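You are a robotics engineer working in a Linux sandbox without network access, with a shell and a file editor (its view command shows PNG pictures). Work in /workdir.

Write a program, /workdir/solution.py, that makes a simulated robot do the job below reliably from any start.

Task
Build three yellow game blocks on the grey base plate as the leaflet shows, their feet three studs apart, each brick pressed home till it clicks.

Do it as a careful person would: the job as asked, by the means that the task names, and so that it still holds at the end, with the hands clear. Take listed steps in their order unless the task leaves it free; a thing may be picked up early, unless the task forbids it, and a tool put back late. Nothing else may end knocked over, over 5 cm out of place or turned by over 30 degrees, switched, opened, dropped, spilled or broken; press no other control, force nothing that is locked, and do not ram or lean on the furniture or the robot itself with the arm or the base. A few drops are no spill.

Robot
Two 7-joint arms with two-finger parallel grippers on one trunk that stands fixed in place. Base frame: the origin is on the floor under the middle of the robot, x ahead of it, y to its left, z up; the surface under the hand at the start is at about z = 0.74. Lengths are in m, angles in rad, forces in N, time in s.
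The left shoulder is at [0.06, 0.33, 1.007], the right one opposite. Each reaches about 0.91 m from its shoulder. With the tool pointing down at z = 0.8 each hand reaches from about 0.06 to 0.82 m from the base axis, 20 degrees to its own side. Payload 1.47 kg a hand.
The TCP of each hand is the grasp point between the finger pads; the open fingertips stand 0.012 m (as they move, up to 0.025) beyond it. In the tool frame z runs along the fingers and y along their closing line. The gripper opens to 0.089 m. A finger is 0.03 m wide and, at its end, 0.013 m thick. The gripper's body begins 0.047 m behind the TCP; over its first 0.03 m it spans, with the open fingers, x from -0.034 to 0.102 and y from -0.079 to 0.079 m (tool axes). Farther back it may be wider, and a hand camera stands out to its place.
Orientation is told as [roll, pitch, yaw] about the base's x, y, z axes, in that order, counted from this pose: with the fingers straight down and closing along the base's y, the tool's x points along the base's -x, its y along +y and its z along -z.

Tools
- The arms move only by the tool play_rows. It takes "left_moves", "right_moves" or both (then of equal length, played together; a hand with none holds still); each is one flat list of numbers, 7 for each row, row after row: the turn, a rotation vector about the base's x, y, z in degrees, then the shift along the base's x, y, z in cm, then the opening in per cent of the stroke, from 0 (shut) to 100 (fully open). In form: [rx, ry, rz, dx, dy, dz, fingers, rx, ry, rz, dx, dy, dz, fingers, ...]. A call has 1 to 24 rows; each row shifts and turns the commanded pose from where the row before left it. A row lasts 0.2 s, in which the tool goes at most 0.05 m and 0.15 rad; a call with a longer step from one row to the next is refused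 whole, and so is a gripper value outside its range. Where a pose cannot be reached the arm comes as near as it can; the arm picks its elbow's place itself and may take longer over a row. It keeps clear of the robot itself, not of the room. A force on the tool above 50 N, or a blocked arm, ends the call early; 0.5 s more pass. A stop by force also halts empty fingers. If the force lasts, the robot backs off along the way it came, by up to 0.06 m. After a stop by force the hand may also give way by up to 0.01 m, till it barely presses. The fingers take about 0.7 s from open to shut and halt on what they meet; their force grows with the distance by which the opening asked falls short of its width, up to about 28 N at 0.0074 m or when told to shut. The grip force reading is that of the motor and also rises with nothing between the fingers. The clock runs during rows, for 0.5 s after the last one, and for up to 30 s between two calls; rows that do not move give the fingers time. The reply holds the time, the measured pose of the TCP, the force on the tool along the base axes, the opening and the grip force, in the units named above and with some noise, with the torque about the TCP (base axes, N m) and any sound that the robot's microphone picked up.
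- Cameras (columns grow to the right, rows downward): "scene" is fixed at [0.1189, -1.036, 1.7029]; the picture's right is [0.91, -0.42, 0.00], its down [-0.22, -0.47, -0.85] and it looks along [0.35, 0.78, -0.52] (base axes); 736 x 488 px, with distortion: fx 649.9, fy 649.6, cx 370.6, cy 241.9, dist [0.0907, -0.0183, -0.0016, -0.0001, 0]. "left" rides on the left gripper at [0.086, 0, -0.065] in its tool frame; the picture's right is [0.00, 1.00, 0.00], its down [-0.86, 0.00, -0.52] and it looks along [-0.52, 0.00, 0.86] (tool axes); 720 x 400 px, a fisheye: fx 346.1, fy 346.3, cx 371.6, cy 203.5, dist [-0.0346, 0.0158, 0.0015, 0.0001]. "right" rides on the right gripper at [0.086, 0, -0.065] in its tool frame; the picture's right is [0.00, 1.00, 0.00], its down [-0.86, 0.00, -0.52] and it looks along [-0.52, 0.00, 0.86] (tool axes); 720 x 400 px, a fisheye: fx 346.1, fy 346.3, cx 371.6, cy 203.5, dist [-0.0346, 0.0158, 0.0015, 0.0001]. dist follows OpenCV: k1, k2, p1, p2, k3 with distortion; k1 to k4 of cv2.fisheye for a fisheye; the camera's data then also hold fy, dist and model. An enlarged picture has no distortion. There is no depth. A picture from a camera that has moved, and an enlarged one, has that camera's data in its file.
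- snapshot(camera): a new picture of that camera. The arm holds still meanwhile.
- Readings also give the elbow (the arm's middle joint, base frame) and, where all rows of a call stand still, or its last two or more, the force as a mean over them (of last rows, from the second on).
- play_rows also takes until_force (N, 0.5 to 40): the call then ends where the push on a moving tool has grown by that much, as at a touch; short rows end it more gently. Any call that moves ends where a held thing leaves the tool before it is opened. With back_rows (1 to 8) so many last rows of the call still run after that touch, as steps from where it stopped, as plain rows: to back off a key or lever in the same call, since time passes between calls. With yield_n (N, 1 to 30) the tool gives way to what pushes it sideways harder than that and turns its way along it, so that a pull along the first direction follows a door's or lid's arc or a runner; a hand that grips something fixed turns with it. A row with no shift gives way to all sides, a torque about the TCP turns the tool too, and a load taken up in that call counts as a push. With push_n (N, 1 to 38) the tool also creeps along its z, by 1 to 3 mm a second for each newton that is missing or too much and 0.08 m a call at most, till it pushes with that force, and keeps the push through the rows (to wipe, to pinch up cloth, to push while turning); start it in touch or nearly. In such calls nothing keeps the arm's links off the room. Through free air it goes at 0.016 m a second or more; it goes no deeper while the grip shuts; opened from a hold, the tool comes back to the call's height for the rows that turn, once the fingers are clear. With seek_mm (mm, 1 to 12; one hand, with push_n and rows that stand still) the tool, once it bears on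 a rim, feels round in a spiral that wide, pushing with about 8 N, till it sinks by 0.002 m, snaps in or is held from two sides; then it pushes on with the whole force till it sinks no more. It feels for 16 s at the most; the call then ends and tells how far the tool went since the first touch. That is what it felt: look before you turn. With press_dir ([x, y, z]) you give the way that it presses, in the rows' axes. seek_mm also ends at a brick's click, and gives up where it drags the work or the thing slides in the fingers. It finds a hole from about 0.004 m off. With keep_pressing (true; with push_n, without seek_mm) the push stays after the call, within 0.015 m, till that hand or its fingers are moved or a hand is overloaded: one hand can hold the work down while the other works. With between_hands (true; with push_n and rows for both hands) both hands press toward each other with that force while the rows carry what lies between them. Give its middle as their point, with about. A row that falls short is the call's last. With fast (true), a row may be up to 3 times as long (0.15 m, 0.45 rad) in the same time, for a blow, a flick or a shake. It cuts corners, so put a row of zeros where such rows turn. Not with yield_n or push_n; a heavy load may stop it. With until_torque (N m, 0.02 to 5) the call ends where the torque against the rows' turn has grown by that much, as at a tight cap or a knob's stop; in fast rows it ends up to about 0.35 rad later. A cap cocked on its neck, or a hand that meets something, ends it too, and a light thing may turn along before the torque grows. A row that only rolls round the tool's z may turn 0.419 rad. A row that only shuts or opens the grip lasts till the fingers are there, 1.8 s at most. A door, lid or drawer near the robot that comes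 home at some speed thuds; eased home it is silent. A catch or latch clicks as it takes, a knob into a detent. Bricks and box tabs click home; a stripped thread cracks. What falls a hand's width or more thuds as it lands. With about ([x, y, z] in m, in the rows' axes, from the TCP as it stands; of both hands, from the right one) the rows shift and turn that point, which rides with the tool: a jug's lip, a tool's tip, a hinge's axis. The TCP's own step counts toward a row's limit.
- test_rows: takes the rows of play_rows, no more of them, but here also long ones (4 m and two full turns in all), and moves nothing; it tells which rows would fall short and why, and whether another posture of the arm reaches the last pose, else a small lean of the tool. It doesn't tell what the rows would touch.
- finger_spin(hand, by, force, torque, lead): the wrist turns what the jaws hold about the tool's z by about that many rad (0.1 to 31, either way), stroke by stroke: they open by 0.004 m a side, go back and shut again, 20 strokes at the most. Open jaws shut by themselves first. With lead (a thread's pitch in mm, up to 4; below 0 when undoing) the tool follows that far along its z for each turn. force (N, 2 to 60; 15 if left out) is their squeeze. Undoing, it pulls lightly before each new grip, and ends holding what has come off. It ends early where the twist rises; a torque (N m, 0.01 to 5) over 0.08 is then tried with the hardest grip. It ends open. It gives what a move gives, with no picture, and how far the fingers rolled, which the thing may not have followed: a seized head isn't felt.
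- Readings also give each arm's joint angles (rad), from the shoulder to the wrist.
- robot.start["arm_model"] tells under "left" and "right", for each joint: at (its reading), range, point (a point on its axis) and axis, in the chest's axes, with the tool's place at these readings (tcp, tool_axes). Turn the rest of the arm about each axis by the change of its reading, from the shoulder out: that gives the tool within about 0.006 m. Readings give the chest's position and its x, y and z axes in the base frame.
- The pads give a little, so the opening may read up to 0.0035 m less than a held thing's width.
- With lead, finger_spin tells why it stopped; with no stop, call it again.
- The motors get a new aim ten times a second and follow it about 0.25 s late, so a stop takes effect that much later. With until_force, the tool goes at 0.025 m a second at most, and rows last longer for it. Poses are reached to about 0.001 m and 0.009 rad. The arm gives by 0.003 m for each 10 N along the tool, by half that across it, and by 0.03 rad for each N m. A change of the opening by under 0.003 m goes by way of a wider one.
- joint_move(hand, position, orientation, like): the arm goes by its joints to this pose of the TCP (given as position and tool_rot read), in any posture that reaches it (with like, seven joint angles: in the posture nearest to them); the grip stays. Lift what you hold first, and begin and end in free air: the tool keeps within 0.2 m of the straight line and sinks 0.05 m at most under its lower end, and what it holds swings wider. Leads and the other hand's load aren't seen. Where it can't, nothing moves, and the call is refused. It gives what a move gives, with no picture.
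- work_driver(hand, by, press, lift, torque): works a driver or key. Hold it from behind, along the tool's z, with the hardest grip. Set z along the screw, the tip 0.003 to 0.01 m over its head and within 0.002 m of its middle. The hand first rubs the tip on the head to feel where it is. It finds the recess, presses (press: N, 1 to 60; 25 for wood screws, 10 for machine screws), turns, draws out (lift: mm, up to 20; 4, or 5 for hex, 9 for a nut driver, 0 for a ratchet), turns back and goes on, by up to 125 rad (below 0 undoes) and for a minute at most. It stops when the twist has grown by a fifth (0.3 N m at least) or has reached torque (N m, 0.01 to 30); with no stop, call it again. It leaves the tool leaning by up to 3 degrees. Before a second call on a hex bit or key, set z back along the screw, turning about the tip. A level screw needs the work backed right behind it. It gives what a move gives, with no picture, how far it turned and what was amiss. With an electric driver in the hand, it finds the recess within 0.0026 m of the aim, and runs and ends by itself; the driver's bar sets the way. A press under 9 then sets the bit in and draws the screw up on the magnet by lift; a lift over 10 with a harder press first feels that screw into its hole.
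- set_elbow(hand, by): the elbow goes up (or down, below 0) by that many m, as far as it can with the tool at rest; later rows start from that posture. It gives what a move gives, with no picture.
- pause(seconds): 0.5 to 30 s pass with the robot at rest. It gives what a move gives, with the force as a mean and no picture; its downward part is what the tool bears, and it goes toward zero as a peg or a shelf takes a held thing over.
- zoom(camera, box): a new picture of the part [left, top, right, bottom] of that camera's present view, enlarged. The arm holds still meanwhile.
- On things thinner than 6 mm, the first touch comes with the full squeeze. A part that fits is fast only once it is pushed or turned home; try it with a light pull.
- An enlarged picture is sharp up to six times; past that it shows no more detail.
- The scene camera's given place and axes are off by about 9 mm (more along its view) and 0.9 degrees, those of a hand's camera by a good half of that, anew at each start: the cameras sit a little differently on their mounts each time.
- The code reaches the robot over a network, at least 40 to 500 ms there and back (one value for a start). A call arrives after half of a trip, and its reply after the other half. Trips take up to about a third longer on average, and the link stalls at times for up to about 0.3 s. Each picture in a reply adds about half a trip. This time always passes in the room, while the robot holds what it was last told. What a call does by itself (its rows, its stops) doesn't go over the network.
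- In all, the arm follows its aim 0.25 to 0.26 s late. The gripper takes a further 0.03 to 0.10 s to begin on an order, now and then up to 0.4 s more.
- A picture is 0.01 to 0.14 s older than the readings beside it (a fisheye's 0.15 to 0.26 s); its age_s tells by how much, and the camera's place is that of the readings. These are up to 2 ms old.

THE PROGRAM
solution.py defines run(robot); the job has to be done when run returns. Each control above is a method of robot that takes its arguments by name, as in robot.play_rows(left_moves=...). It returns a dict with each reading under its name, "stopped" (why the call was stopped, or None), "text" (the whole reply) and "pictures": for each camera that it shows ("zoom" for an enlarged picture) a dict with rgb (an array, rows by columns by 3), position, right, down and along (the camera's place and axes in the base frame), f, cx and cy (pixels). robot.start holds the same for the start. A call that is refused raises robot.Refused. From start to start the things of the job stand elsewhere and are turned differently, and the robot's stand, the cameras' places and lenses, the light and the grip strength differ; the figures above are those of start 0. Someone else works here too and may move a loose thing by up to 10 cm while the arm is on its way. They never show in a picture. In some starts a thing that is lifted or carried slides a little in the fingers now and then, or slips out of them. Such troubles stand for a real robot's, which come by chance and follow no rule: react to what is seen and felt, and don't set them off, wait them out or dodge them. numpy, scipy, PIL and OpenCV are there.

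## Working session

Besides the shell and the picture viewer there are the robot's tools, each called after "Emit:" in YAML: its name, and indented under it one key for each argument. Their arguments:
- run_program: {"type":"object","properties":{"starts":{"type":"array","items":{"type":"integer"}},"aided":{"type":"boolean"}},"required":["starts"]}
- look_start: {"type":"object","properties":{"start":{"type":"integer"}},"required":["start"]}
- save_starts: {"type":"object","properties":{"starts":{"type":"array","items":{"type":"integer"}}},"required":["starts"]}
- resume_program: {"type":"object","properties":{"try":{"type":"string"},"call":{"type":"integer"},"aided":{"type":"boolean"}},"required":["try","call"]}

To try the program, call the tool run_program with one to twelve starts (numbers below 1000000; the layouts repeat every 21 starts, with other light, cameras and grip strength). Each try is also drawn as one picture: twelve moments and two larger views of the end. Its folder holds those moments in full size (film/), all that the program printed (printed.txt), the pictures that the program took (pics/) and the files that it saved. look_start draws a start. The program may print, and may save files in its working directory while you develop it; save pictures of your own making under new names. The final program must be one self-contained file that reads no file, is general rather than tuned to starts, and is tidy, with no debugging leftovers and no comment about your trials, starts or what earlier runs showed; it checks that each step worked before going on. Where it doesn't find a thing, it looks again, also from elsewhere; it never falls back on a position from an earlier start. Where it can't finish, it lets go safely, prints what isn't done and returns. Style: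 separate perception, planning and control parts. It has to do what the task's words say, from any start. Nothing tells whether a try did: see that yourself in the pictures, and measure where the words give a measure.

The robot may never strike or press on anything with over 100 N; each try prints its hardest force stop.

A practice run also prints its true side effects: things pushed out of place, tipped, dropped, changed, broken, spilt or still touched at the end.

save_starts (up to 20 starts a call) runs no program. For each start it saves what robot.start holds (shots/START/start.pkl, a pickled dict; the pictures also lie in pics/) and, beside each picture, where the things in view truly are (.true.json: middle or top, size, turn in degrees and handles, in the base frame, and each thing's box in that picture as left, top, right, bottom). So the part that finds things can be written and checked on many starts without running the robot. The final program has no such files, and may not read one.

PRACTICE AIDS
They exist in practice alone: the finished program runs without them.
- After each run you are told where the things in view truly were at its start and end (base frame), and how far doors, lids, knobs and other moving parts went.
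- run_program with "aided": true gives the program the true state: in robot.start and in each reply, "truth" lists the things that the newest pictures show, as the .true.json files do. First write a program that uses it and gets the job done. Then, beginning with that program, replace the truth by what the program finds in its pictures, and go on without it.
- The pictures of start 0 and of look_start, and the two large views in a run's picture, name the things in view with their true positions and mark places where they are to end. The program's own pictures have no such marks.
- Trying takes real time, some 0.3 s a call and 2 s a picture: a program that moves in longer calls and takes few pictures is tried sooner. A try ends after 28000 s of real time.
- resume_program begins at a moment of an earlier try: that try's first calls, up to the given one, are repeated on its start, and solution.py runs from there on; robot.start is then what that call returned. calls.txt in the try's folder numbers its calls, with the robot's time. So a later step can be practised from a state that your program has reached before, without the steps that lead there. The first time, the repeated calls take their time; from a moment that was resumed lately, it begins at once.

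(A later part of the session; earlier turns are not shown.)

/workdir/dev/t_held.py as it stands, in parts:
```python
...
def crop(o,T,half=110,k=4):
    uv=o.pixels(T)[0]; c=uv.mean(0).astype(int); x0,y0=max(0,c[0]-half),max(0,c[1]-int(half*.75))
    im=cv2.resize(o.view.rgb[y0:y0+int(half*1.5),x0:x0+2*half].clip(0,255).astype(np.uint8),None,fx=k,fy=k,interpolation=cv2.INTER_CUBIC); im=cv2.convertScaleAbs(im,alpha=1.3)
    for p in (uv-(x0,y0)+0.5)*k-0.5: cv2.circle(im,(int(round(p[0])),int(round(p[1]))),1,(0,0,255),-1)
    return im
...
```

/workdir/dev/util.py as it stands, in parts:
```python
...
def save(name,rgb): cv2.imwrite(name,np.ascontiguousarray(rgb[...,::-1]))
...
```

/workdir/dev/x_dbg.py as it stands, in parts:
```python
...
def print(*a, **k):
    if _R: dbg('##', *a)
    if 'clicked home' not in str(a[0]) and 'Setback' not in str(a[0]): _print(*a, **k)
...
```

Emit:
run_program:
  starts: [20,36,37,38,39,43]

```text
start 20: the program ran to its end; ended at 1155 s after 818 calls; force stops 3, the hardest at 50 N; side effects: none; picture: runs/036_start20/film.png
truly, at the start (base frame, m): grey base plate middle [0.53, 0.221, 0.742], turned -137.0 degrees; yellow two-by-four brick middle [0.621, 0.062, 0.746], turned 78.0 degrees; yellow two-by-four brick middle [0.706, 0.389, 0.746], turned 60.0 degrees; yellow two-by-four brick middle [0.81, 0.258, 0.746], turned -72.0 degrees; yellow two-by-four brick middle [0.785, 0.059, 0.746], turned -9.0 degrees; yellow two-by-four brick middle [0.55, 0.377, 0.746], turned 118.0 degrees; yellow two-by-four brick middle [0.543, 0.422, 0.746], turned 9.0 degrees; yellow two-by-four brick middle [0.755, 0.399, 0.746], turned 155.0 degrees; yellow two-by-four brick middle [0.658, 0.35, 0.746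], turned -178.0 degrees; yellow two-by-four brick middle [0.759, 0.324, 0.746], turned -143.0 degrees; yellow two-by-four brick middle [0.694, 0.204, 0.746], turned 91.0 degrees; yellow two-by-four brick middle [0.496, 0.071, 0.746], turned -72.0 degrees; yellow two-by-four brick middle [0.732, 0.258, 0.746], turned -132.0 degrees; yellow two-by-four brick middle [0.485, 0.395, 0.746], turned -57.0 degrees; yellow two-by-four brick middle [0.664, 0.297, 0.746], turned -112.0 degrees; yellow two-by-four brick middle [0.642, 0.179, 0.746], turned 128.0 degrees
truly, at the end (base frame, m): grey base plate middle [0.529, 0.219, 0.742], turned -139.0 degrees; yellow two-by-four brick middle [0.571, 0.256, 0.758], turned 41.0 degrees; yellow two-by-four brick middle [0.529, 0.219, 0.768], turned -49.0 degrees; yellow two-by-four brick middle [0.529, 0.219, 0.778], turned -49.0 degrees; yellow two-by-four brick middle [0.571, 0.256, 0.778], turned 41.0 degrees; yellow two-by-four brick middle [0.529, 0.219, 0.758], turned 131.0 degrees; yellow two-by-four brick middle [0.571, 0.256, 0.768], turned 41.0 degrees; yellow two-by-four brick middle [0.487, 0.182, 0.778], turned -139.0 degrees; yellow two-by-four brick middle [0.576, 0.25, 0.749], turned -139.0 degrees; yellow two-by-four brick middle [0.487, 0.182, 0.758], turned -139.0 degrees; yellow two-by-four brick middle [0.565, 0.262, 0.749], turned 41.0 degrees; yellow two-by-four brick middle [0.523, 0.214, 0.749], turned -49.0 degrees; yellow two-by-four brick middle [0.535, 0.225, 0.749], turned 131.0 degrees; yellow two-by-four brick middle [0.487, 0.182, 0.768], turned 41.0 degrees; yellow two-by-four brick middle [0.492, 0.176, 0.749], turned -139.0 degrees; yellow two-by-four brick middle [0.481, 0.188, 0.749],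 turned -139.0 degrees
Brick 1 clicked home.
Brick 2 clicked home.
Brick 3 clicked home.
Brick 4 clicked home.
Brick 5 clicked home.
Brick 6 clicked home.
Brick 7 clicked home.
Brick 8 clicked home.
Brick 9 clicked home.
Brick 10 clicked home.
Brick 11 clicked home.
Brick 12 clicked home.
Brick 13 clicked home.
Setback at brick 14: the fingers did not close on the brick as planned.
Brick 14 clicked home.
Brick 15 clicked home.
The blocks' tops are 0.1, 0.2, 0.2 mm from their places.
All three blocks are built.

start 36: the program ran to its end; ended at 1452 s after 928 calls; force stops 1, the hardest at 50 N; side effects: none; picture: runs/036_start36/film.png
truly, at the start (base frame, m): grey base plate middle [0.527, 0.375, 0.742], turned -99.0 degrees; yellow two-by-four brick middle [0.678, 0.451, 0.746], turned -95.0 degrees; yellow two-by-four brick middle [0.611, 0.435, 0.746], turned 122.0 degrees; yellow two-by-four brick middle [0.54, 0.524, 0.746], turned -55.0 degrees; yellow two-by-four brick middle [0.69, 0.362, 0.746], turned -47.0 degrees; yellow two-by-four brick middle [0.656, 0.562, 0.746], turned 34.0 degrees; yellow two-by-four brick middle [0.624, 0.287, 0.746], turned -169.0 degrees; yellow two-by-four brick middle [0.501, 0.19, 0.746], turned -101.0 degrees; yellow two-by-four brick middle [0.456, 0.459, 0.746], turned 120.0 degrees; yellow two-by-four brick middle [0.614, 0.347, 0.746], turned -90.0 degrees; yellow two-by-four brick middle [0.753, 0.517, 0.746], turned -95.0 degrees; yellow two-by-four brick middle [0.544, 0.199, 0.746], turned -82.0 degrees; yellow two-by-four brick middle [0.538, 0.248, 0.746], turned 97.0 degrees; yellow two-by-four brick middle [0.678, 0.256, 0.746], turned 23.0 degrees; yellow two-by-four brick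 middle [0.566, 0.575, 0.746], turned 80.0 degrees; yellow two-by-four brick middle [0.455, 0.262, 0.746], turned 111.0 degrees
truly, at the end (base frame, m): grey base plate middle [0.522, 0.376, 0.742], turned -99.0 degrees; yellow two-by-four brick middle [0.513, 0.32, 0.758], turned -99.0 degrees; yellow two-by-four brick middle [0.522, 0.432, 0.749], turned 81.0 degrees; yellow two-by-four brick middle [0.538, 0.43, 0.749], turned 81.0 degrees; yellow two-by-four brick middle [0.53, 0.431, 0.758], turned -99.0 degrees; yellow two-by-four brick middle [0.513, 0.32, 0.768], turned 81.0 degrees; yellow two-by-four brick middle [0.505, 0.322, 0.749], turned -99.0 degrees; yellow two-by-four brick middle [0.522, 0.376, 0.778], turned -9.0 degrees; yellow two-by-four brick middle [0.521, 0.319, 0.749], turned 81.0 degrees; yellow two-by-four brick middle [0.52, 0.368, 0.749], turned 171.0 degrees; yellow two-by-four brick middle [0.522, 0.376, 0.768], turned 171.0 degrees; yellow two-by-four brick middle [0.513, 0.32, 0.778], turned -99.0 degrees; yellow two-by-four brick middle [0.53, 0.431, 0.768], turned 81.0 degrees; yellow two-by-four brick middle [0.522, 0.376, 0.758], turned -9.0 degrees; yellow two-by-four brick middle [0.53, 0.431, 0.778], turned 81.0 degrees; yellow two-by-four brick middle [0.523, 0.384, 0.749], turned 171.0 degrees
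Brick 1 may not be home.
Brick 1 may not be home.
Brick 1 may not be home.
Brick 1 clicked home.
Brick 2 clicked home.
Brick 3 clicked home.
Brick 4 clicked home.
Brick 5 clicked home.
Brick 6 clicked home.
Setback at brick 7: stopped in row 9 (left hand): the held thing left the tool; the commanded pose is now the measured one.
Brick 7 clicked home.
Brick 8 clicked home.
Brick 9 clicked home.
Brick 10 clicked home.
Setback at brick 11: stopped in row 9 (left hand): the held thing left the tool; the commanded pose is now the measured one.
Brick 11 clicked home.
Brick 12 clicked home.
Brick 13 clicked home.
Brick 14 clicked home.
Brick 15 clicked home.
The blocks' tops are 0.2, 0.1, 0.2 mm from their places.
All three blocks are built.

start 37: the program ran to its end; ended at 1007 s after 782 calls; force stops 2, the hardest at 50 N; side effects: none; picture: runs/036_start37/film.png
truly, at the start (base frame, m): grey base plate middle [0.589, 0.272, 0.742], turned 90.0 degrees; yellow two-by-four brick middle [0.713, 0.149, 0.746], turned -75.0 degrees; yellow two-by-four brick middle [0.665, 0.363, 0.746], turned -9.0 degrees; yellow two-by-four brick middle [0.593, 0.4, 0.746], turned 116.0 degrees; yellow two-by-four brick middle [0.495, 0.183, 0.746], turned -34.0 degrees; yellow two-by-four brick middle [0.688, 0.296, 0.746], turned -29.0 degrees; yellow two-by-four brick middle [0.708, 0.227, 0.746], turned 139.0 degrees; yellow two-by-four brick middle [0.585, 0.156, 0.746], turned 17.0 degrees; yellow two-by-four brick middle [0.785, 0.133, 0.746], turned -140.0 degrees; yellow two-by-four brick middle [0.617, 0.451, 0.746], turned 60.0 degrees; yellow two-by-four brick middle [0.687, 0.425, 0.746], turned -12.0 degrees; yellow two-by-four brick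 middle [0.787, 0.418, 0.746], turned -80.0 degrees; yellow two-by-four brick middle [0.521, 0.452, 0.746], turned -26.0 degrees; yellow two-by-four brick middle [0.52, 0.254, 0.746], turned -152.0 degrees; yellow two-by-four brick middle [0.538, 0.394, 0.746], turned -105.0 degrees; yellow two-by-four brick middle [0.481, 0.334, 0.746], turned -34.0 degrees
truly, at the end (base frame, m): grey base plate middle [0.576, 0.271, 0.742], turned 95.0 degrees; yellow two-by-four brick middle [0.576, 0.271, 0.768], turned 5.0 degrees; yellow two-by-four brick middle [0.573, 0.215, 0.749], turned 95.0 degrees; yellow two-by-four brick middle [0.581, 0.216, 0.758], turned 95.0 degrees; yellow two-by-four brick middle [0.576, 0.271, 0.758], turned 5.0 degrees; yellow two-by-four brick middle [0.58, 0.328, 0.749], turned 95.0 degrees; yellow two-by-four brick middle [0.576, 0.279, 0.749], turned 5.0 degrees; yellow two-by-four brick middle [0.577, 0.263, 0.749], turned 5.0 degrees; yellow two-by-four brick middle [0.576, 0.271, 0.778], turned -175.0 degrees; yellow two-by-four brick middle [0.572, 0.327, 0.768], turned 95.0 degrees; yellow two-by-four brick middle [0.581, 0.216, 0.768], turned 95.0 degrees; yellow two-by-four brick middle [0.581, 0.216, 0.778], turned 95.0 degrees; yellow two-by-four brick middle [0.572, 0.327, 0.778], turned 95.0 degrees; yellow two-by-four brick middle [0.564, 0.327, 0.749], turned -85.0 degrees; yellow two-by-four brick middle [0.589, 0.216, 0.749], turned -85.0 degrees; yellow two-by-four brick middle [0.572, 0.327, 0.758], turned -85.0 degrees
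Brick 1 clicked home.
Brick 2 clicked home.
Brick 3 clicked home.
Brick 4 clicked home.
Brick 5 clicked home.
Brick 6 clicked home.
Brick 7 clicked home.
Brick 8 clicked home.
Brick 9 clicked home.
Brick 10 clicked home.
Brick 11 clicked home.
Brick 12 may not be home.
Brick 12 clicked home.
Brick 13 clicked home.
Brick 14 clicked home.
Brick 15 clicked home.
The blocks' tops are 0.1, 0.0, 0.1 mm from their places.
All three blocks are built.

start 38: the program ran to its end; ended at 1200 s after 817 calls; force stops 4, the hardest at 50 N; side effects: none; picture: runs/036_start38/film.png
truly, at the start (base frame, m): grey base plate middle [0.639, 0.222, 0.742], turned 90.0 degrees; yellow two-by-four brick middle [0.549, 0.084, 0.746], turned -14.0 degrees; yellow two-by-four brick middle [0.862, 0.165, 0.746], turned 129.0 degrees; yellow two-by-four brick middle [0.77, 0.314, 0.746], turned 130.0 degrees; yellow two-by-four brick middle [0.81, 0.121, 0.746], turned 61.0 degrees; yellow two-by-four brick middle [0.769, 0.261, 0.746], turned 9.0 degrees; yellow two-by-four brick middle [0.57, 0.203, 0.746], turned -130.0 degrees; yellow two-by-four brick middle [0.608, 0.38, 0.746], turned -169.0 degrees; yellow two-by-four brick middle [0.866, 0.323, 0.746], turned -6.0 degrees; yellow two-by-four brick middle [0.721, 0.167, 0.746], turned 7.0 degrees; yellow two-by-four brick middle [0.716, 0.392, 0.746], turned -114.0 degrees; yellow two-by-four brick middle [0.563, 0.385, 0.746], turned 96.0 degrees; yellow two-by-four brick middle [0.57, 0.147, 0.746], turned 163.0 degrees; yellow two-by-four brick middle [0.825, 0.415, 0.746], turned -148.0 degrees; yellow two-by-four brick middle [0.562, 0.316, 0.746], turned 44.0 degrees; yellow two-by-four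 brick middle [0.691, 0.342, 0.746], turned 96.0 degrees
truly, at the end (base frame, m): grey base plate middle [0.632, 0.228, 0.742], turned 92.0 degrees; yellow two-by-four brick middle [0.632, 0.236, 0.749], turned 2.0 degrees; yellow two-by-four brick middle [0.632, 0.228, 0.778], turned -178.0 degrees; yellow two-by-four brick middle [0.632, 0.228, 0.758], turned -178.0 degrees; yellow two-by-four brick middle [0.632, 0.228, 0.768], turned 2.0 degrees; yellow two-by-four brick middle [0.642, 0.172, 0.749], turned -88.0 degrees; yellow two-by-four brick middle [0.633, 0.22, 0.749], turned -178.0 degrees; yellow two-by-four brick middle [0.631, 0.284, 0.758], turned -88.0 degrees; yellow two-by-four brick middle [0.634, 0.172, 0.778], turned 92.0 degrees; yellow two-by-four brick middle [0.626, 0.172, 0.749], turned 92.0 degrees; yellow two-by-four brick middle [0.631, 0.284, 0.768], turned -88.0 degrees; yellow two-by-four brick middle [0.634, 0.172, 0.768], turned 92.0 degrees; yellow two-by-four brick middle [0.623, 0.284, 0.749], turned -88.0 degrees; yellow two-by-four brick middle [0.631, 0.284, 0.778], turned -88.0 degrees; yellow two-by-four brick middle [0.634, 0.172, 0.758], turned -88.0 degrees; yellow two-by-four brick middle [0.639, 0.284, 0.749], turned -88.0 degrees
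Brick 1 clicked home.
Brick 2 clicked home.
Brick 3 clicked home.
Setback at brick 4: the brick is not where it was.
Brick 4 clicked home.
Brick 5 clicked home.
Brick 6 clicked home.
Brick 7 clicked home.
Brick 8 clicked home.
Brick 9 clicked home.
Brick 10 clicked home.
Brick 11 clicked home.
Brick 12 clicked home.
Brick 13 clicked home.
Brick 14 clicked home.
Brick 15 clicked home.
The blocks' tops are 0.4, 0.2, 0.2 mm from their places.
All three blocks are built.

start 39: the program ran to its end; ended at 836 s after 694 calls; force stops 0; side effects: none; picture: runs/036_start39/film.png
truly, at the start (base frame, m): grey base plate middle [0.561, 0.208, 0.742], turned -120.0 degrees; yellow two-by-four brick middle [0.65, 0.238, 0.746], turned -77.0 degrees; yellow two-by-four brick middle [0.574, 0.06, 0.746], turned -67.0 degrees; yellow two-by-four brick middle [0.713, 0.396, 0.746], turned 73.0 degrees; yellow two-by-four brick middle [0.483, 0.323, 0.746], turned 124.0 degrees; yellow two-by-four brick middle [0.7, 0.31, 0.746], turned -155.0 degrees; yellow two-by-four brick middle [0.456, 0.186, 0.746], turned 132.0 degrees; yellow two-by-four brick middle [0.651, 0.36, 0.746], turned -104.0 degrees; yellow two-by-four brick middle [0.548, 0.384, 0.746], turned 130.0 degrees; yellow two-by-four brick middle [0.746, 0.152, 0.746], turned 55.0 degrees; yellow two-by-four brick middle [0.673, 0.18, 0.746], turned 15.0 degrees; yellow two-by-four brick middle [0.469, 0.418, 0.746], turned -135.0 degrees; yellow two-by-four brick middle [0.724, 0.074, 0.746], turned -94.0 degrees; yellow two-by-four brick middle [0.555, 0.332, 0.746], turned 54.0 degrees; yellow two-by-four brick middle [0.51, 0.056, 0.746], turned -56.0 degrees; yellow two-by-four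 brick middle [0.696, 0.243, 0.746], turned -162.0 degrees
truly, at the end (base frame, m): grey base plate middle [0.549, 0.214, 0.742], turned -122.0 degrees; yellow two-by-four brick middle [0.571, 0.266, 0.749], turned -122.0 degrees; yellow two-by-four brick middle [0.52, 0.166, 0.778], turned -122.0 degrees; yellow two-by-four brick middle [0.549, 0.214, 0.778], turned 148.0 degrees; yellow two-by-four brick middle [0.585, 0.257, 0.749], turned 58.0 degrees; yellow two-by-four brick middle [0.578, 0.262, 0.758], turned -122.0 degrees; yellow two-by-four brick middle [0.545, 0.207, 0.749], turned 148.0 degrees; yellow two-by-four brick middle [0.52, 0.166, 0.768], turned -122.0 degrees; yellow two-by-four brick middle [0.578, 0.262, 0.768], turned 58.0 degrees; yellow two-by-four brick middle [0.549, 0.214, 0.758], turned 148.0 degrees; yellow two-by-four brick middle [0.513, 0.17, 0.749], turned 58.0 degrees; yellow two-by-four brick middle [0.578, 0.262, 0.778], turned -122.0 degrees; yellow two-by-four brick middle [0.549, 0.214, 0.768], turned -32.0 degrees; yellow two-by-four brick middle [0.526, 0.162, 0.749], turned 58.0 degrees; yellow two-by-four brick middle [0.553, 0.221, 0.749], turned -32.0 degrees; yellow two-by-four brick middle [0.52, 0.166, 0.758], turned -122.0 degrees
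Brick 1 may not be home.
Brick 1 clicked home.
Brick 2 clicked home.
Brick 3 clicked home.
Brick 4 clicked home.
Brick 5 clicked home.
Brick 6 clicked home.
Brick 7 clicked home.
Brick 8 clicked home.
Brick 9 clicked home.
Brick 10 clicked home.
Brick 11 clicked home.
Brick 12 clicked home.
Brick 13 clicked home.
Brick 14 clicked home.
Brick 15 clicked home.
The blocks' tops are 0.2, 0.1, 0.3 mm from their places.
All three blocks are built.

start 43: the program ran to its end; ended at 1090 s after 840 calls; force stops 0; side effects: none; picture: runs/036_start43/film.png
truly, at the start (base frame, m): grey base plate middle [0.534, 0.307, 0.742], turned 88.0 degrees; yellow two-by-four brick middle [0.565, 0.434, 0.746], turned 155.0 degrees; yellow two-by-four brick middle [0.6, 0.324, 0.746], turned -33.0 degrees; yellow two-by-four brick middle [0.748, 0.443, 0.746], turned -153.0 degrees; yellow two-by-four brick middle [0.745, 0.337, 0.746], turned 20.0 degrees; yellow two-by-four brick middle [0.706, 0.276, 0.746], turned 48.0 degrees; yellow two-by-four brick middle [0.551, 0.184, 0.746], turned 101.0 degrees; yellow two-by-four brick middle [0.693, 0.463, 0.746], turned 129.0 degrees; yellow two-by-four brick middle [0.634, 0.244, 0.746], turned 49.0 degrees; yellow two-by-four brick middle [0.506, 0.442, 0.746], turned 7.0 degrees; yellow two-by-four brick middle [0.513, 0.53, 0.746], turned -169.0 degrees; yellow two-by-four brick middle [0.761, 0.523, 0.746], turned -1.0 degrees; yellow two-by-four brick middle [0.668, 0.394, 0.746], turned -1.0 degrees; yellow two-by-four brick middle [0.45, 0.306, 0.746], turned 56.0 degrees; yellow two-by-four brick middle [0.426, 0.411, 0.746], turned 71.0 degrees; yellow two-by-four brick middle [0.649, 0.313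, 0.746], turned 67.0 degrees
truly, at the end (base frame, m): grey base plate middle [0.526, 0.306, 0.742], turned 92.0 degrees; yellow two-by-four brick middle [0.528, 0.25, 0.758], turned -88.0 degrees; yellow two-by-four brick middle [0.52, 0.249, 0.749], turned 92.0 degrees; yellow two-by-four brick middle [0.528, 0.25, 0.778], turned -88.0 degrees; yellow two-by-four brick middle [0.524, 0.362, 0.768], turned 92.0 degrees; yellow two-by-four brick middle [0.526, 0.306, 0.768], turned 2.0 degrees; yellow two-by-four brick middle [0.526, 0.298, 0.749], turned -178.0 degrees; yellow two-by-four brick middle [0.528, 0.25, 0.768], turned 92.0 degrees; yellow two-by-four brick middle [0.532, 0.362, 0.749], turned -88.0 degrees; yellow two-by-four brick middle [0.525, 0.314, 0.749], turned -178.0 degrees; yellow two-by-four brick middle [0.526, 0.306, 0.778], turned -178.0 degrees; yellow two-by-four brick middle [0.524, 0.362, 0.778], turned 92.0 degrees; yellow two-by-four brick middle [0.524, 0.362, 0.758], turned 92.0 degrees; yellow two-by-four brick middle [0.516, 0.361, 0.749], turned 92.0 degrees; yellow two-by-four brick middle [0.536, 0.25, 0.749], turned 92.0 degrees; yellow two-by-four brick middle [0.526, 0.306, 0.758], turned 2.0 degrees
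Setback at brick 1: stopped in row 18 (left hand): the held thing left the tool; the commanded pose is now the measured one.
Brick 1 clicked home.
Brick 2 clicked home.
Brick 3 clicked home.
Brick 4 clicked home.
Setback at brick 5: the fingers did not close on the brick as planned.
Brick 5 clicked home.
Setback at brick 6: stopped in row 12 (left hand): the held thing left the tool; the commanded pose is now the measured one.
Setback at brick 6: stopped in row 18 (left hand): the held thing left the tool; the commanded pose is now the measured one.
Setback at brick 6: a brick has turned up in a new place.
Brick 6 clicked home.
Brick 7 clicked home.
Brick 8 clicked home.
Brick 9 clicked home.
Brick 10 clicked home.
Brick 11 clicked home.
Brick 12 clicked home.
Brick 13 clicked home.
Brick 14 clicked home.
Brick 15 clicked home.
The blocks' tops are 0.2, 0.1, 0.2 mm from their places.
All three blocks are built.
```

View /workdir/runs/036_start20/film.png

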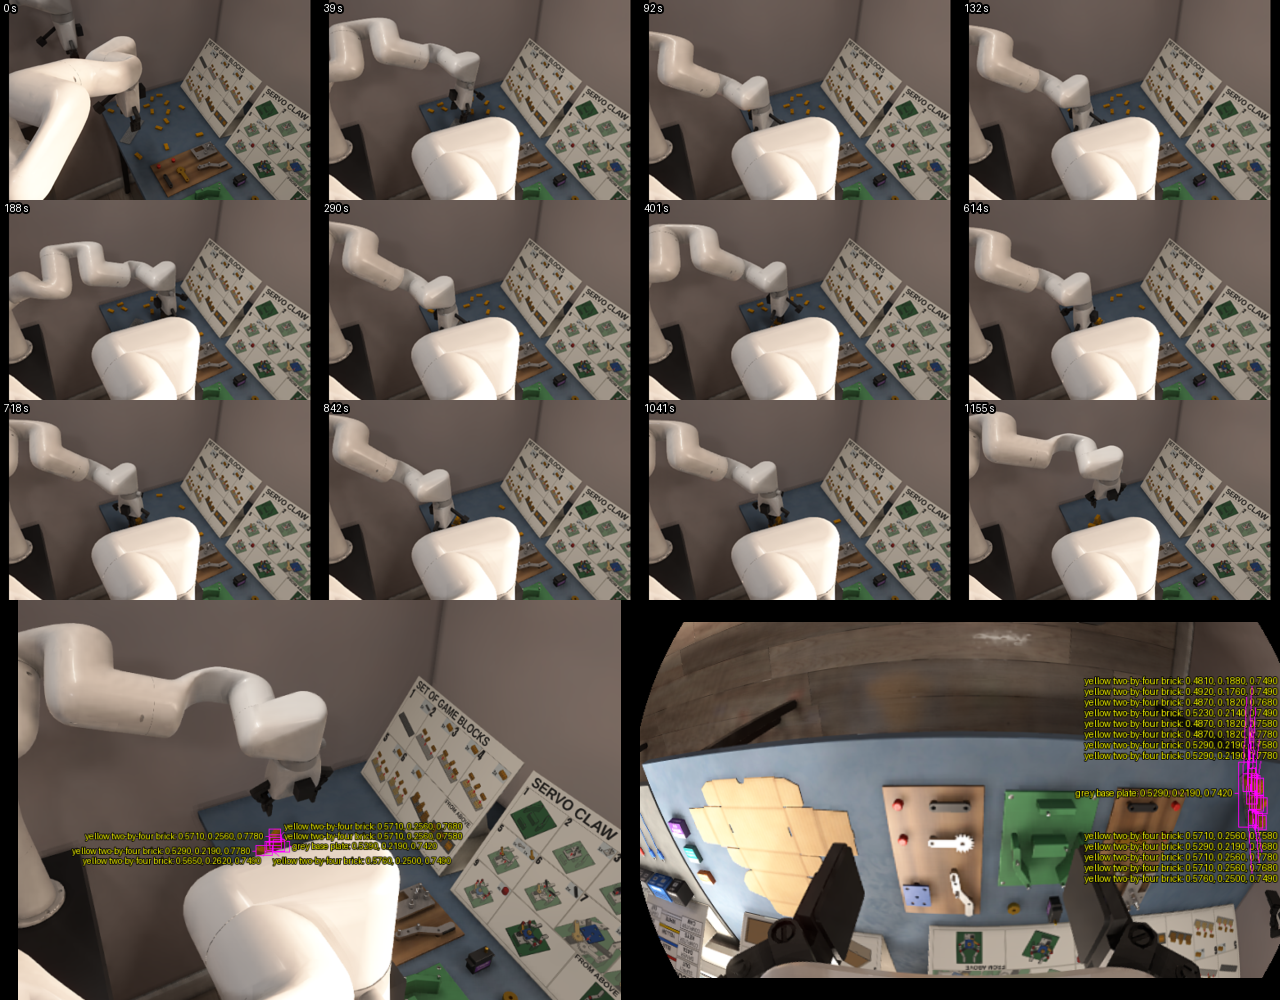

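```bash
cd /workdir; ls runs/036_start20 runs/036_start20/film; ls runs/036_start20/pics | head -12; ls runs/036_start20/pics | tail -6; du -sh runs; df -h /workdir | tail -1
```

```text
runs/036_start20:
calls.txt
film
film.png
pics
printed.txt
solution.py

runs/036_start20/film:
00_0s.png
01_39s.png
02_92s.png
03_132s.png
04_188s.png
05_290s.png
06_401s.png
07_614s.png
08_718s.png
09_842s.png
10_1041s.png
11_1155s.png
000_left.json
000_left.png
000_right.json
000_right.png
000_scene.json
000_scene.png
008_left.json
008_left.png
011_left.json
011_left.png
015_left.json
015_left.png
866_zoom.json
866_zoom.png
869_zoom.json
869_zoom.png
874_zoom.json
874_zoom.png
866M	runs
/dev/vda        252G  2.4G   79G   3% /
```

```bash
cd /workdir && python3 -c "
from PIL import Image
d='runs/036_start20/pics/'
ims=[Image.open(d+n).convert('RGB') for n in ('866_zoom.png','869_zoom.png','874_zoom.png')]
s=Image.open(d+'000_scene.png').convert('RGB'); print(s.size,[i.size for i in ims])
leaf=s.crop((420,80,640,340)).resize((660,780),Image.LANCZOS)
W=Image.new('RGB',(660+800,800),'white')
W.paste(leaf,(0,0))
for k,i in enumerate(ims):
    W.paste(i.resize((400,400)),(660+400*(k%2),400*(k//2)))
W.save('pics/end20.png')"
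```

```text
(736, 488) [(720, 720), (720, 720), (720, 720)]
```

View /workdir/pics/end20.png

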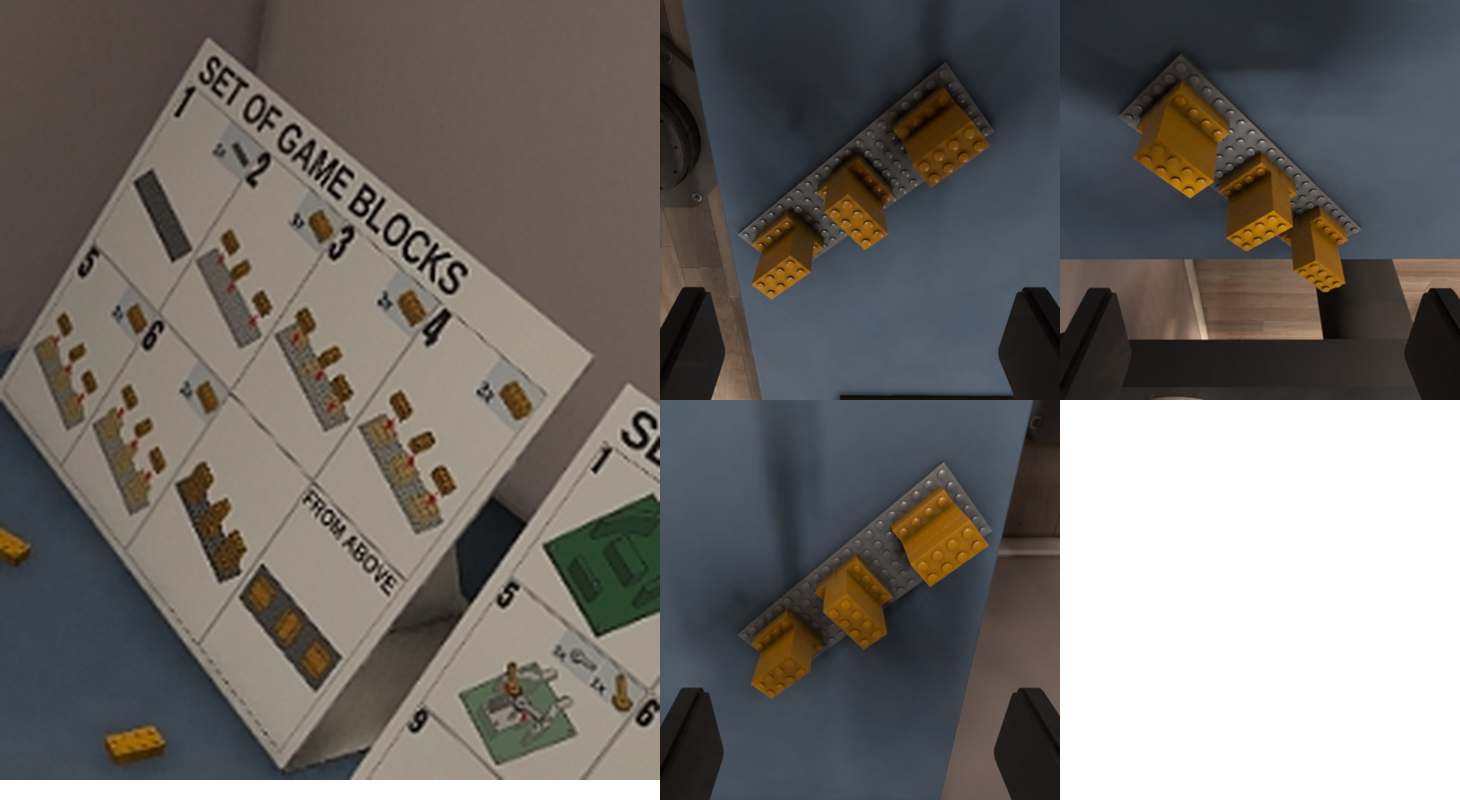

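Emit:
run_program:
  starts: [46,48,54,1003,20011,300017]

```text
start 46: the program ran to its end; ended at 838 s after 681 calls; force stops 2, the hardest at 50 N; side effects: none; picture: runs/037_start46/film.png
truly, at the start (base frame, m): grey base plate middle [0.407, 0.287, 0.742], turned 76.0 degrees; yellow two-by-four brick middle [0.678, 0.193, 0.746], turned -87.0 degrees; yellow two-by-four brick middle [0.597, 0.286, 0.746], turned 150.0 degrees; yellow two-by-four brick middle [0.577, 0.205, 0.746], turned 43.0 degrees; yellow two-by-four brick middle [0.495, 0.165, 0.746], turned -58.0 degrees; yellow two-by-four brick middle [0.481, 0.447, 0.746], turned 53.0 degrees; yellow two-by-four brick middle [0.617, 0.148, 0.746], turned 90.0 degrees; yellow two-by-four brick middle [0.416, 0.122, 0.746], turned 123.0 degrees; yellow two-by-four brick middle [0.689, 0.359, 0.746], turned 150.0 degrees; yellow two-by-four brick middle [0.555, 0.437, 0.746], turned 136.0 degrees; yellow two-by-four brick middle [0.391, 0.481, 0.746], turned -7.0 degrees; yellow two-by-four brick middle [0.489, 0.222, 0.746], turned -50.0 degrees; yellow two-by-four brick middle [0.541, 0.299, 0.746], turned 46.0 degrees; yellow two-by-four brick middle [0.675, 0.29, 0.746], turned 175.0 degrees; yellow two-by-four brick middle [0.499, 0.394, 0.746], turned -97.0 degrees; yellow two-by-four brick middle [0.501, 0.111, 0.746], turned 63.0 degrees
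truly, at the end (base frame, m): grey base plate middle [0.415, 0.292, 0.742], turned 77.0 degrees; yellow two-by-four brick middle [0.427, 0.346, 0.768], turned -103.0 degrees; yellow two-by-four brick middle [0.435, 0.345, 0.749], turned -103.0 degrees; yellow two-by-four brick middle [0.402, 0.237, 0.758], turned 77.0 degrees; yellow two-by-four brick middle [0.417, 0.3, 0.749], turned -13.0 degrees; yellow two-by-four brick middle [0.402, 0.237, 0.778], turned 77.0 degrees; yellow two-by-four brick middle [0.415, 0.292, 0.768], turned 167.0 degrees; yellow two-by-four brick middle [0.42, 0.348, 0.749], turned 77.0 degrees; yellow two-by-four brick middle [0.402, 0.237, 0.768], turned 77.0 degrees; yellow two-by-four brick middle [0.415, 0.292, 0.778], turned 167.0 degrees; yellow two-by-four brick middle [0.428, 0.346, 0.778], turned 77.0 degrees; yellow two-by-four brick middle [0.413, 0.284, 0.749], turned -13.0 degrees; yellow two-by-four brick middle [0.394, 0.239, 0.749], turned 77.0 degrees; yellow two-by-four brick middle [0.427, 0.346, 0.758], turned -103.0 degrees; yellow two-by-four brick middle [0.41, 0.236, 0.749], turned -103.0 degrees; yellow two-by-four brick middle [0.415, 0.292, 0.758], turned -13.0 degrees
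Brick 1 clicked home.
Brick 2 clicked home.
Brick 3 clicked home.
Brick 4 clicked home.
Brick 5 clicked home.
Brick 6 clicked home.
Brick 7 clicked home.
Brick 8 clicked home.
Brick 9 clicked home.
Brick 10 clicked home.
Brick 11 clicked home.
Brick 12 clicked home.
Brick 13 clicked home.
Brick 14 clicked home.
Brick 15 clicked home.
The blocks' tops are 0.1, 0.2, 0.1 mm from their places.
All three blocks are built.

start 48: the program ran to its end; ended at 1098 s after 734 calls; force stops 1, the hardest at 50 N; side effects: none; picture: runs/037_start48/film.png
truly, at the start (base frame, m): grey base plate middle [0.474, 0.332, 0.742], turned -36.0 degrees; yellow two-by-four brick middle [0.66, 0.214, 0.746], turned 137.0 degrees; yellow two-by-four brick middle [0.641, 0.164, 0.746], turned 12.0 degrees; yellow two-by-four brick middle [0.713, 0.284, 0.746], turned 164.0 degrees; yellow two-by-four brick middle [0.636, 0.492, 0.746], turned 90.0 degrees; yellow two-by-four brick middle [0.586, 0.334, 0.746], turned 139.0 degrees; yellow two-by-four brick middle [0.431, 0.485, 0.746], turned 98.0 degrees; yellow two-by-four brick middle [0.527, 0.55, 0.746], turned 169.0 degrees; yellow two-by-four brick middle [0.644, 0.334, 0.746], turned 78.0 degrees; yellow two-by-four brick middle [0.701, 0.468, 0.746], turned -33.0 degrees; yellow two-by-four brick middle [0.522, 0.141, 0.746], turned -56.0 degrees; yellow two-by-four brick middle [0.501, 0.187, 0.746], turned -179.0 degrees; yellow two-by-four brick middle [0.719, 0.153, 0.746], turned -140.0 degrees; yellow two-by-four brick middle [0.445, 0.438, 0.746], turned -28.0 degrees; yellow two-by-four brick middle [0.477, 0.231, 0.746], turned 15.0 degrees; yellow two-by-four brick middle [0.624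, 0.389, 0.746], turned -43.0 degrees
truly, at the end (base frame, m): grey base plate middle [0.467, 0.327, 0.742], turned -36.0 degrees; yellow two-by-four brick middle [0.461, 0.332, 0.749], turned 54.0 degrees; yellow two-by-four brick middle [0.467, 0.327, 0.758], turned 54.0 degrees; yellow two-by-four brick middle [0.422, 0.36, 0.758], turned 144.0 degrees; yellow two-by-four brick middle [0.513, 0.294, 0.778], turned 144.0 degrees; yellow two-by-four brick middle [0.508, 0.287, 0.749], turned 144.0 degrees; yellow two-by-four brick middle [0.422, 0.36, 0.768], turned 144.0 degrees; yellow two-by-four brick middle [0.422, 0.36, 0.778], turned -36.0 degrees; yellow two-by-four brick middle [0.513, 0.294, 0.758], turned 144.0 degrees; yellow two-by-four brick middle [0.513, 0.294, 0.768], turned -36.0 degrees; yellow two-by-four brick middle [0.467, 0.327, 0.778], turned 54.0 degrees; yellow two-by-four brick middle [0.418, 0.354, 0.749], turned -36.0 degrees; yellow two-by-four brick middle [0.467, 0.327, 0.768], turned -126.0 degrees; yellow two-by-four brick middle [0.517, 0.3, 0.749], turned 144.0 degrees; yellow two-by-four brick middle [0.474, 0.322, 0.749], turned 54.0 degrees; yellow two-by-four brick middle [0.427, 0.367, 0.749], turned -36.0 degrees
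Brick 1 clicked home.
Brick 2 clicked home.
Brick 3 clicked home.
Brick 4 clicked home.
Brick 5 clicked home.
Brick 6 clicked home.
Brick 7 clicked home.
Brick 8 clicked home.
Brick 9 clicked home.
Brick 10 clicked home.
Brick 11 clicked home.
Brick 12 clicked home.
Brick 13 clicked home.
Brick 14 clicked home.
Brick 15 clicked home.
The blocks' tops are 0.1, 0.2, 0.1 mm from their places.
All three blocks are built.

start 54: the program ran to its end; ended at 941 s after 783 calls; force stops 2, the hardest at 50 N; side effects: none; picture: runs/037_start54/film.png
truly, at the start (base frame, m): grey base plate middle [0.587, 0.267, 0.742], turned 87.0 degrees; yellow two-by-four brick middle [0.702, 0.205, 0.746], turned 101.0 degrees; yellow two-by-four brick middle [0.629, 0.404, 0.746], turned 123.0 degrees; yellow two-by-four brick middle [0.503, 0.392, 0.746], turned -91.0 degrees; yellow two-by-four brick middle [0.513, 0.288, 0.746], turned 66.0 degrees; yellow two-by-four brick middle [0.622, 0.099, 0.746], turned -124.0 degrees; yellow two-by-four brick middle [0.727, 0.395, 0.746], turned 160.0 degrees; yellow two-by-four brick middle [0.714, 0.337, 0.746], turned -12.0 degrees; yellow two-by-four brick middle [0.722, 0.46, 0.746], turned -21.0 degrees; yellow two-by-four brick middle [0.699, 0.098, 0.746], turned -109.0 degrees; yellow two-by-four brick middle [0.654, 0.296, 0.746], turned 37.0 degrees; yellow two-by-four brick middle [0.559, 0.092, 0.746], turned 95.0 degrees; yellow two-by-four brick middle [0.556, 0.44, 0.746], turned -149.0 degrees; yellow two-by-four brick middle [0.671, 0.502, 0.746], turned -177.0 degrees; yellow two-by-four brick middle [0.77, 0.274, 0.746], turned -36.0 degrees; yellow two-by-four brick middle [0.656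, 0.344, 0.746], turned -159.0 degrees
truly, at the end (base frame, m): grey base plate middle [0.574, 0.269, 0.742], turned 86.0 degrees; yellow two-by-four brick middle [0.574, 0.277, 0.749], turned -4.0 degrees; yellow two-by-four brick middle [0.57, 0.213, 0.758], turned 86.0 degrees; yellow two-by-four brick middle [0.578, 0.213, 0.749], turned -94.0 degrees; yellow two-by-four brick middle [0.573, 0.261, 0.749], turned -4.0 degrees; yellow two-by-four brick middle [0.574, 0.269, 0.768], turned 176.0 degrees; yellow two-by-four brick middle [0.578, 0.325, 0.758], turned 86.0 degrees; yellow two-by-four brick middle [0.586, 0.324, 0.749], turned 86.0 degrees; yellow two-by-four brick middle [0.574, 0.269, 0.778], turned -4.0 degrees; yellow two-by-four brick middle [0.57, 0.213, 0.778], turned -94.0 degrees; yellow two-by-four brick middle [0.562, 0.214, 0.749], turned 86.0 degrees; yellow two-by-four brick middle [0.578, 0.325, 0.768], turned 86.0 degrees; yellow two-by-four brick middle [0.57, 0.213, 0.768], turned -94.0 degrees; yellow two-by-four brick middle [0.578, 0.325, 0.778], turned -94.0 degrees; yellow two-by-four brick middle [0.574, 0.269, 0.758], turned -4.0 degrees; yellow two-by-four brick middle [0.57, 0.325, 0.749], turned -94.0 degrees
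Brick 1 clicked home.
Brick 2 clicked home.
Brick 3 clicked home.
Brick 4 may not be home.
Brick 4 is seen to be home.
Brick 5 clicked home.
Brick 6 clicked home.
Brick 7 clicked home.
Brick 8 clicked home.
Brick 9 clicked home.
Brick 10 clicked home.
Brick 11 clicked home.
Brick 12 clicked home.
Brick 13 clicked home.
Brick 14 clicked home.
Brick 15 clicked home.
The blocks' tops are 0.2, 0.1, 0.2 mm from their places.
All three blocks are built.

start 1003: the program ran to its end; ended at 940 s after 782 calls; force stops 0; side effects: none; picture: runs/037_start1003/film.png
truly, at the start (base frame, m): grey base plate middle [0.589, 0.273, 0.742], turned 90.0 degrees; yellow two-by-four brick middle [0.713, 0.149, 0.746], turned -75.0 degrees; yellow two-by-four brick middle [0.665, 0.363, 0.746], turned -9.0 degrees; yellow two-by-four brick middle [0.593, 0.4, 0.746], turned 116.0 degrees; yellow two-by-four brick middle [0.495, 0.184, 0.746], turned -34.0 degrees; yellow two-by-four brick middle [0.688, 0.296, 0.746], turned -29.0 degrees; yellow two-by-four brick middle [0.708, 0.227, 0.746], turned 139.0 degrees; yellow two-by-four brick middle [0.585, 0.156, 0.746], turned 17.0 degrees; yellow two-by-four brick middle [0.785, 0.133, 0.746], turned -140.0 degrees; yellow two-by-four brick middle [0.617, 0.452, 0.746], turned 60.0 degrees; yellow two-by-four brick middle [0.687, 0.426, 0.746], turned -12.0 degrees; yellow two-by-four brick middle [0.787, 0.418, 0.746], turned -80.0 degrees; yellow two-by-four brick middle [0.521, 0.452, 0.746], turned -26.0 degrees; yellow two-by-four brick middle [0.52, 0.254, 0.746], turned -152.0 degrees; yellow two-by-four brick middle [0.538, 0.394, 0.746], turned -105.0 degrees; yellow two-by-four brick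 middle [0.481, 0.334, 0.746], turned -34.0 degrees
truly, at the end (base frame, m): grey base plate middle [0.576, 0.272, 0.742], turned 91.0 degrees; yellow two-by-four brick middle [0.576, 0.272, 0.768], turned 1.0 degrees; yellow two-by-four brick middle [0.569, 0.215, 0.749], turned 91.0 degrees; yellow two-by-four brick middle [0.577, 0.216, 0.758], turned 91.0 degrees; yellow two-by-four brick middle [0.576, 0.272, 0.758], turned 1.0 degrees; yellow two-by-four brick middle [0.583, 0.328, 0.749], turned 91.0 degrees; yellow two-by-four brick middle [0.576, 0.28, 0.749], turned 1.0 degrees; yellow two-by-four brick middle [0.576, 0.264, 0.749], turned 1.0 degrees; yellow two-by-four brick middle [0.576, 0.272, 0.778], turned -179.0 degrees; yellow two-by-four brick middle [0.575, 0.328, 0.768], turned 91.0 degrees; yellow two-by-four brick middle [0.577, 0.216, 0.768], turned 91.0 degrees; yellow two-by-four brick middle [0.575, 0.328, 0.778], turned -89.0 degrees; yellow two-by-four brick middle [0.577, 0.216, 0.778], turned 91.0 degrees; yellow two-by-four brick middle [0.567, 0.327, 0.749], turned -89.0 degrees; yellow two-by-four brick middle [0.585, 0.216, 0.749], turned -89.0 degrees; yellow two-by-four brick middle [0.575, 0.328, 0.758], turned -89.0 degrees
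Brick 1 clicked home.
Brick 2 clicked home.
Brick 3 clicked home.
Brick 4 clicked home.
Brick 5 clicked home.
Brick 6 clicked home.
Brick 7 clicked home.
Brick 8 clicked home.
Brick 9 clicked home.
Brick 10 clicked home.
Brick 11 clicked home.
Brick 12 clicked home.
Brick 13 clicked home.
Brick 14 clicked home.
Brick 15 may not be home.
Brick 15 clicked home.
The blocks' tops are 0.1, 0.2, 0.2 mm from their places.
All three blocks are built.

start 20011: the program ran to its end; ended at 897 s after 706 calls; force stops 2, the hardest at 50 N; side effects: none; picture: runs/037_start20011/film.png
truly, at the start (base frame, m): grey base plate middle [0.449, 0.176, 0.742], turned -171.0 degrees; yellow two-by-four brick middle [0.568, 0.398, 0.746], turned -130.0 degrees; yellow two-by-four brick middle [0.697, 0.144, 0.746], turned -166.0 degrees; yellow two-by-four brick middle [0.605, 0.083, 0.746], turned 132.0 degrees; yellow two-by-four brick middle [0.483, 0.249, 0.746], turned 158.0 degrees; yellow two-by-four brick middle [0.599, 0.127, 0.746], turned -166.0 degrees; yellow two-by-four brick middle [0.713, 0.209, 0.746], turned 90.0 degrees; yellow two-by-four brick middle [0.453, 0.319, 0.746], turned -143.0 degrees; yellow two-by-four brick middle [0.443, 0.054, 0.746], turned 93.0 degrees; yellow two-by-four brick middle [0.391, 0.332, 0.746], turned 20.0 degrees; yellow two-by-four brick middle [0.545, 0.26, 0.746], turned -14.0 degrees; yellow two-by-four brick middle [0.549, 0.341, 0.746], turned 70.0 degrees; yellow two-by-four brick middle [0.39, 0.081, 0.746], turned -130.0 degrees; yellow two-by-four brick middle [0.677, 0.38, 0.746], turned 30.0 degrees; yellow two-by-four brick middle [0.605, 0.292, 0.746], turned -45.0 degrees; yellow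 two-by-four brick middle [0.396, 0.253, 0.746], turned 131.0 degrees
truly, at the end (base frame, m): grey base plate middle [0.446, 0.176, 0.742], turned -170.0 degrees; yellow two-by-four brick middle [0.446, 0.176, 0.778], turned -80.0 degrees; yellow two-by-four brick middle [0.446, 0.176, 0.768], turned -80.0 degrees; yellow two-by-four brick middle [0.446, 0.176, 0.758], turned -80.0 degrees; yellow two-by-four brick middle [0.389, 0.174, 0.749], turned -170.0 degrees; yellow two-by-four brick middle [0.391, 0.166, 0.758], turned -170.0 degrees; yellow two-by-four brick middle [0.501, 0.185, 0.768], turned 10.0 degrees; yellow two-by-four brick middle [0.502, 0.177, 0.749], turned -170.0 degrees; yellow two-by-four brick middle [0.501, 0.185, 0.778], turned -170.0 degrees; yellow two-by-four brick middle [0.454, 0.177, 0.749], turned 100.0 degrees; yellow two-by-four brick middle [0.392, 0.158, 0.749], turned 10.0 degrees; yellow two-by-four brick middle [0.501, 0.185, 0.758], turned 10.0 degrees; yellow two-by-four brick middle [0.5, 0.193, 0.749], turned -170.0 degrees; yellow two-by-four brick middle [0.391, 0.166, 0.778], turned 10.0 degrees; yellow two-by-four brick middle [0.391, 0.166, 0.768], turned 10.0 degrees; yellow two-by-four brick middle [0.438, 0.174, 0.749], turned 100.0 degrees
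Setback at brick 1: the brick is not where it was.
Brick 1 clicked home.
Brick 2 clicked home.
Brick 3 clicked home.
Brick 4 clicked home.
Brick 5 clicked home.
Brick 6 clicked home.
Brick 7 clicked home.
Brick 8 clicked home.
Brick 9 clicked home.
Brick 10 clicked home.
Brick 11 clicked home.
Brick 12 clicked home.
Brick 13 clicked home.
Brick 14 clicked home.
Brick 15 clicked home.
The blocks' tops are 0.1, 0.1, 0.2 mm from their places.
All three blocks are built.

start 300017: the program ran to its end; ended at 1126 s after 692 calls; force stops 1, the hardest at 50 N; side effects: none; picture: runs/037_start300017/film.png
truly, at the start (base frame, m): grey base plate middle [0.499, 0.375, 0.742], turned -84.0 degrees; yellow two-by-four brick middle [0.68, 0.222, 0.746], turned -131.0 degrees; yellow two-by-four brick middle [0.674, 0.415, 0.746], turned -147.0 degrees; yellow two-by-four brick middle [0.488, 0.225, 0.746], turned 56.0 degrees; yellow two-by-four brick middle [0.655, 0.469, 0.746], turned 45.0 degrees; yellow two-by-four brick middle [0.599, 0.241, 0.746], turned 35.0 degrees; yellow two-by-four brick middle [0.725, 0.418, 0.746], turned 116.0 degrees; yellow two-by-four brick middle [0.752, 0.337, 0.746], turned 47.0 degrees; yellow two-by-four brick middle [0.657, 0.267, 0.746], turned 16.0 degrees; yellow two-by-four brick middle [0.783, 0.42, 0.746], turned 113.0 degrees; yellow two-by-four brick middle [0.536, 0.168, 0.746], turned 136.0 degrees; yellow two-by-four brick middle [0.809, 0.251, 0.746], turned -154.0 degrees; yellow two-by-four brick middle [0.663, 0.17, 0.746], turned -33.0 degrees; yellow two-by-four brick middle [0.599, 0.425, 0.746], turned -147.0 degrees; yellow two-by-four brick middle [0.648, 0.529, 0.746], turned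 -16.0 degrees; yellow two-by-four brick middle [0.685, 0.338, 0.746], turned 86.0 degrees
truly, at the end (base frame, m): grey base plate middle [0.494, 0.374, 0.742], turned -83.0 degrees; yellow two-by-four brick middle [0.494, 0.374, 0.768], turned -173.0 degrees; yellow two-by-four brick middle [0.496, 0.431, 0.749], turned 97.0 degrees; yellow two-by-four brick middle [0.495, 0.366, 0.749], turned 7.0 degrees; yellow two-by-four brick middle [0.509, 0.32, 0.749], turned 97.0 degrees; yellow two-by-four brick middle [0.48, 0.429, 0.749], turned 97.0 degrees; yellow two-by-four brick middle [0.501, 0.319, 0.758], turned 97.0 degrees; yellow two-by-four brick middle [0.501, 0.319, 0.768], turned 97.0 degrees; yellow two-by-four brick middle [0.488, 0.43, 0.758], turned 97.0 degrees; yellow two-by-four brick middle [0.501, 0.319, 0.778], turned 97.0 degrees; yellow two-by-four brick middle [0.494, 0.374, 0.758], turned -173.0 degrees; yellow two-by-four brick middle [0.494, 0.374, 0.778], turned -173.0 degrees; yellow two-by-four brick middle [0.488, 0.43, 0.768], turned 97.0 degrees; yellow two-by-four brick middle [0.493, 0.318, 0.749], turned -83.0 degrees; yellow two-by-four brick middle [0.488, 0.43, 0.778], turned 97.0 degrees; yellow two-by-four brick middle [0.493, 0.382, 0.749], turned 7.0 degrees
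Brick 1 clicked home.
Brick 2 clicked home.
Setback at brick 3: the brick is not where it was.
Brick 3 clicked home.
Brick 4 clicked home.
Brick 5 clicked home.
Brick 6 clicked home.
Brick 7 clicked home.
Brick 8 clicked home.
Brick 9 clicked home.
Brick 10 clicked home.
Brick 11 clicked home.
Brick 12 clicked home.
Brick 13 clicked home.
Brick 14 clicked home.
Brick 15 clicked home.
The blocks' tops are 0.2, 0.1, 0.1 mm from their places.
All three blocks are built.
```

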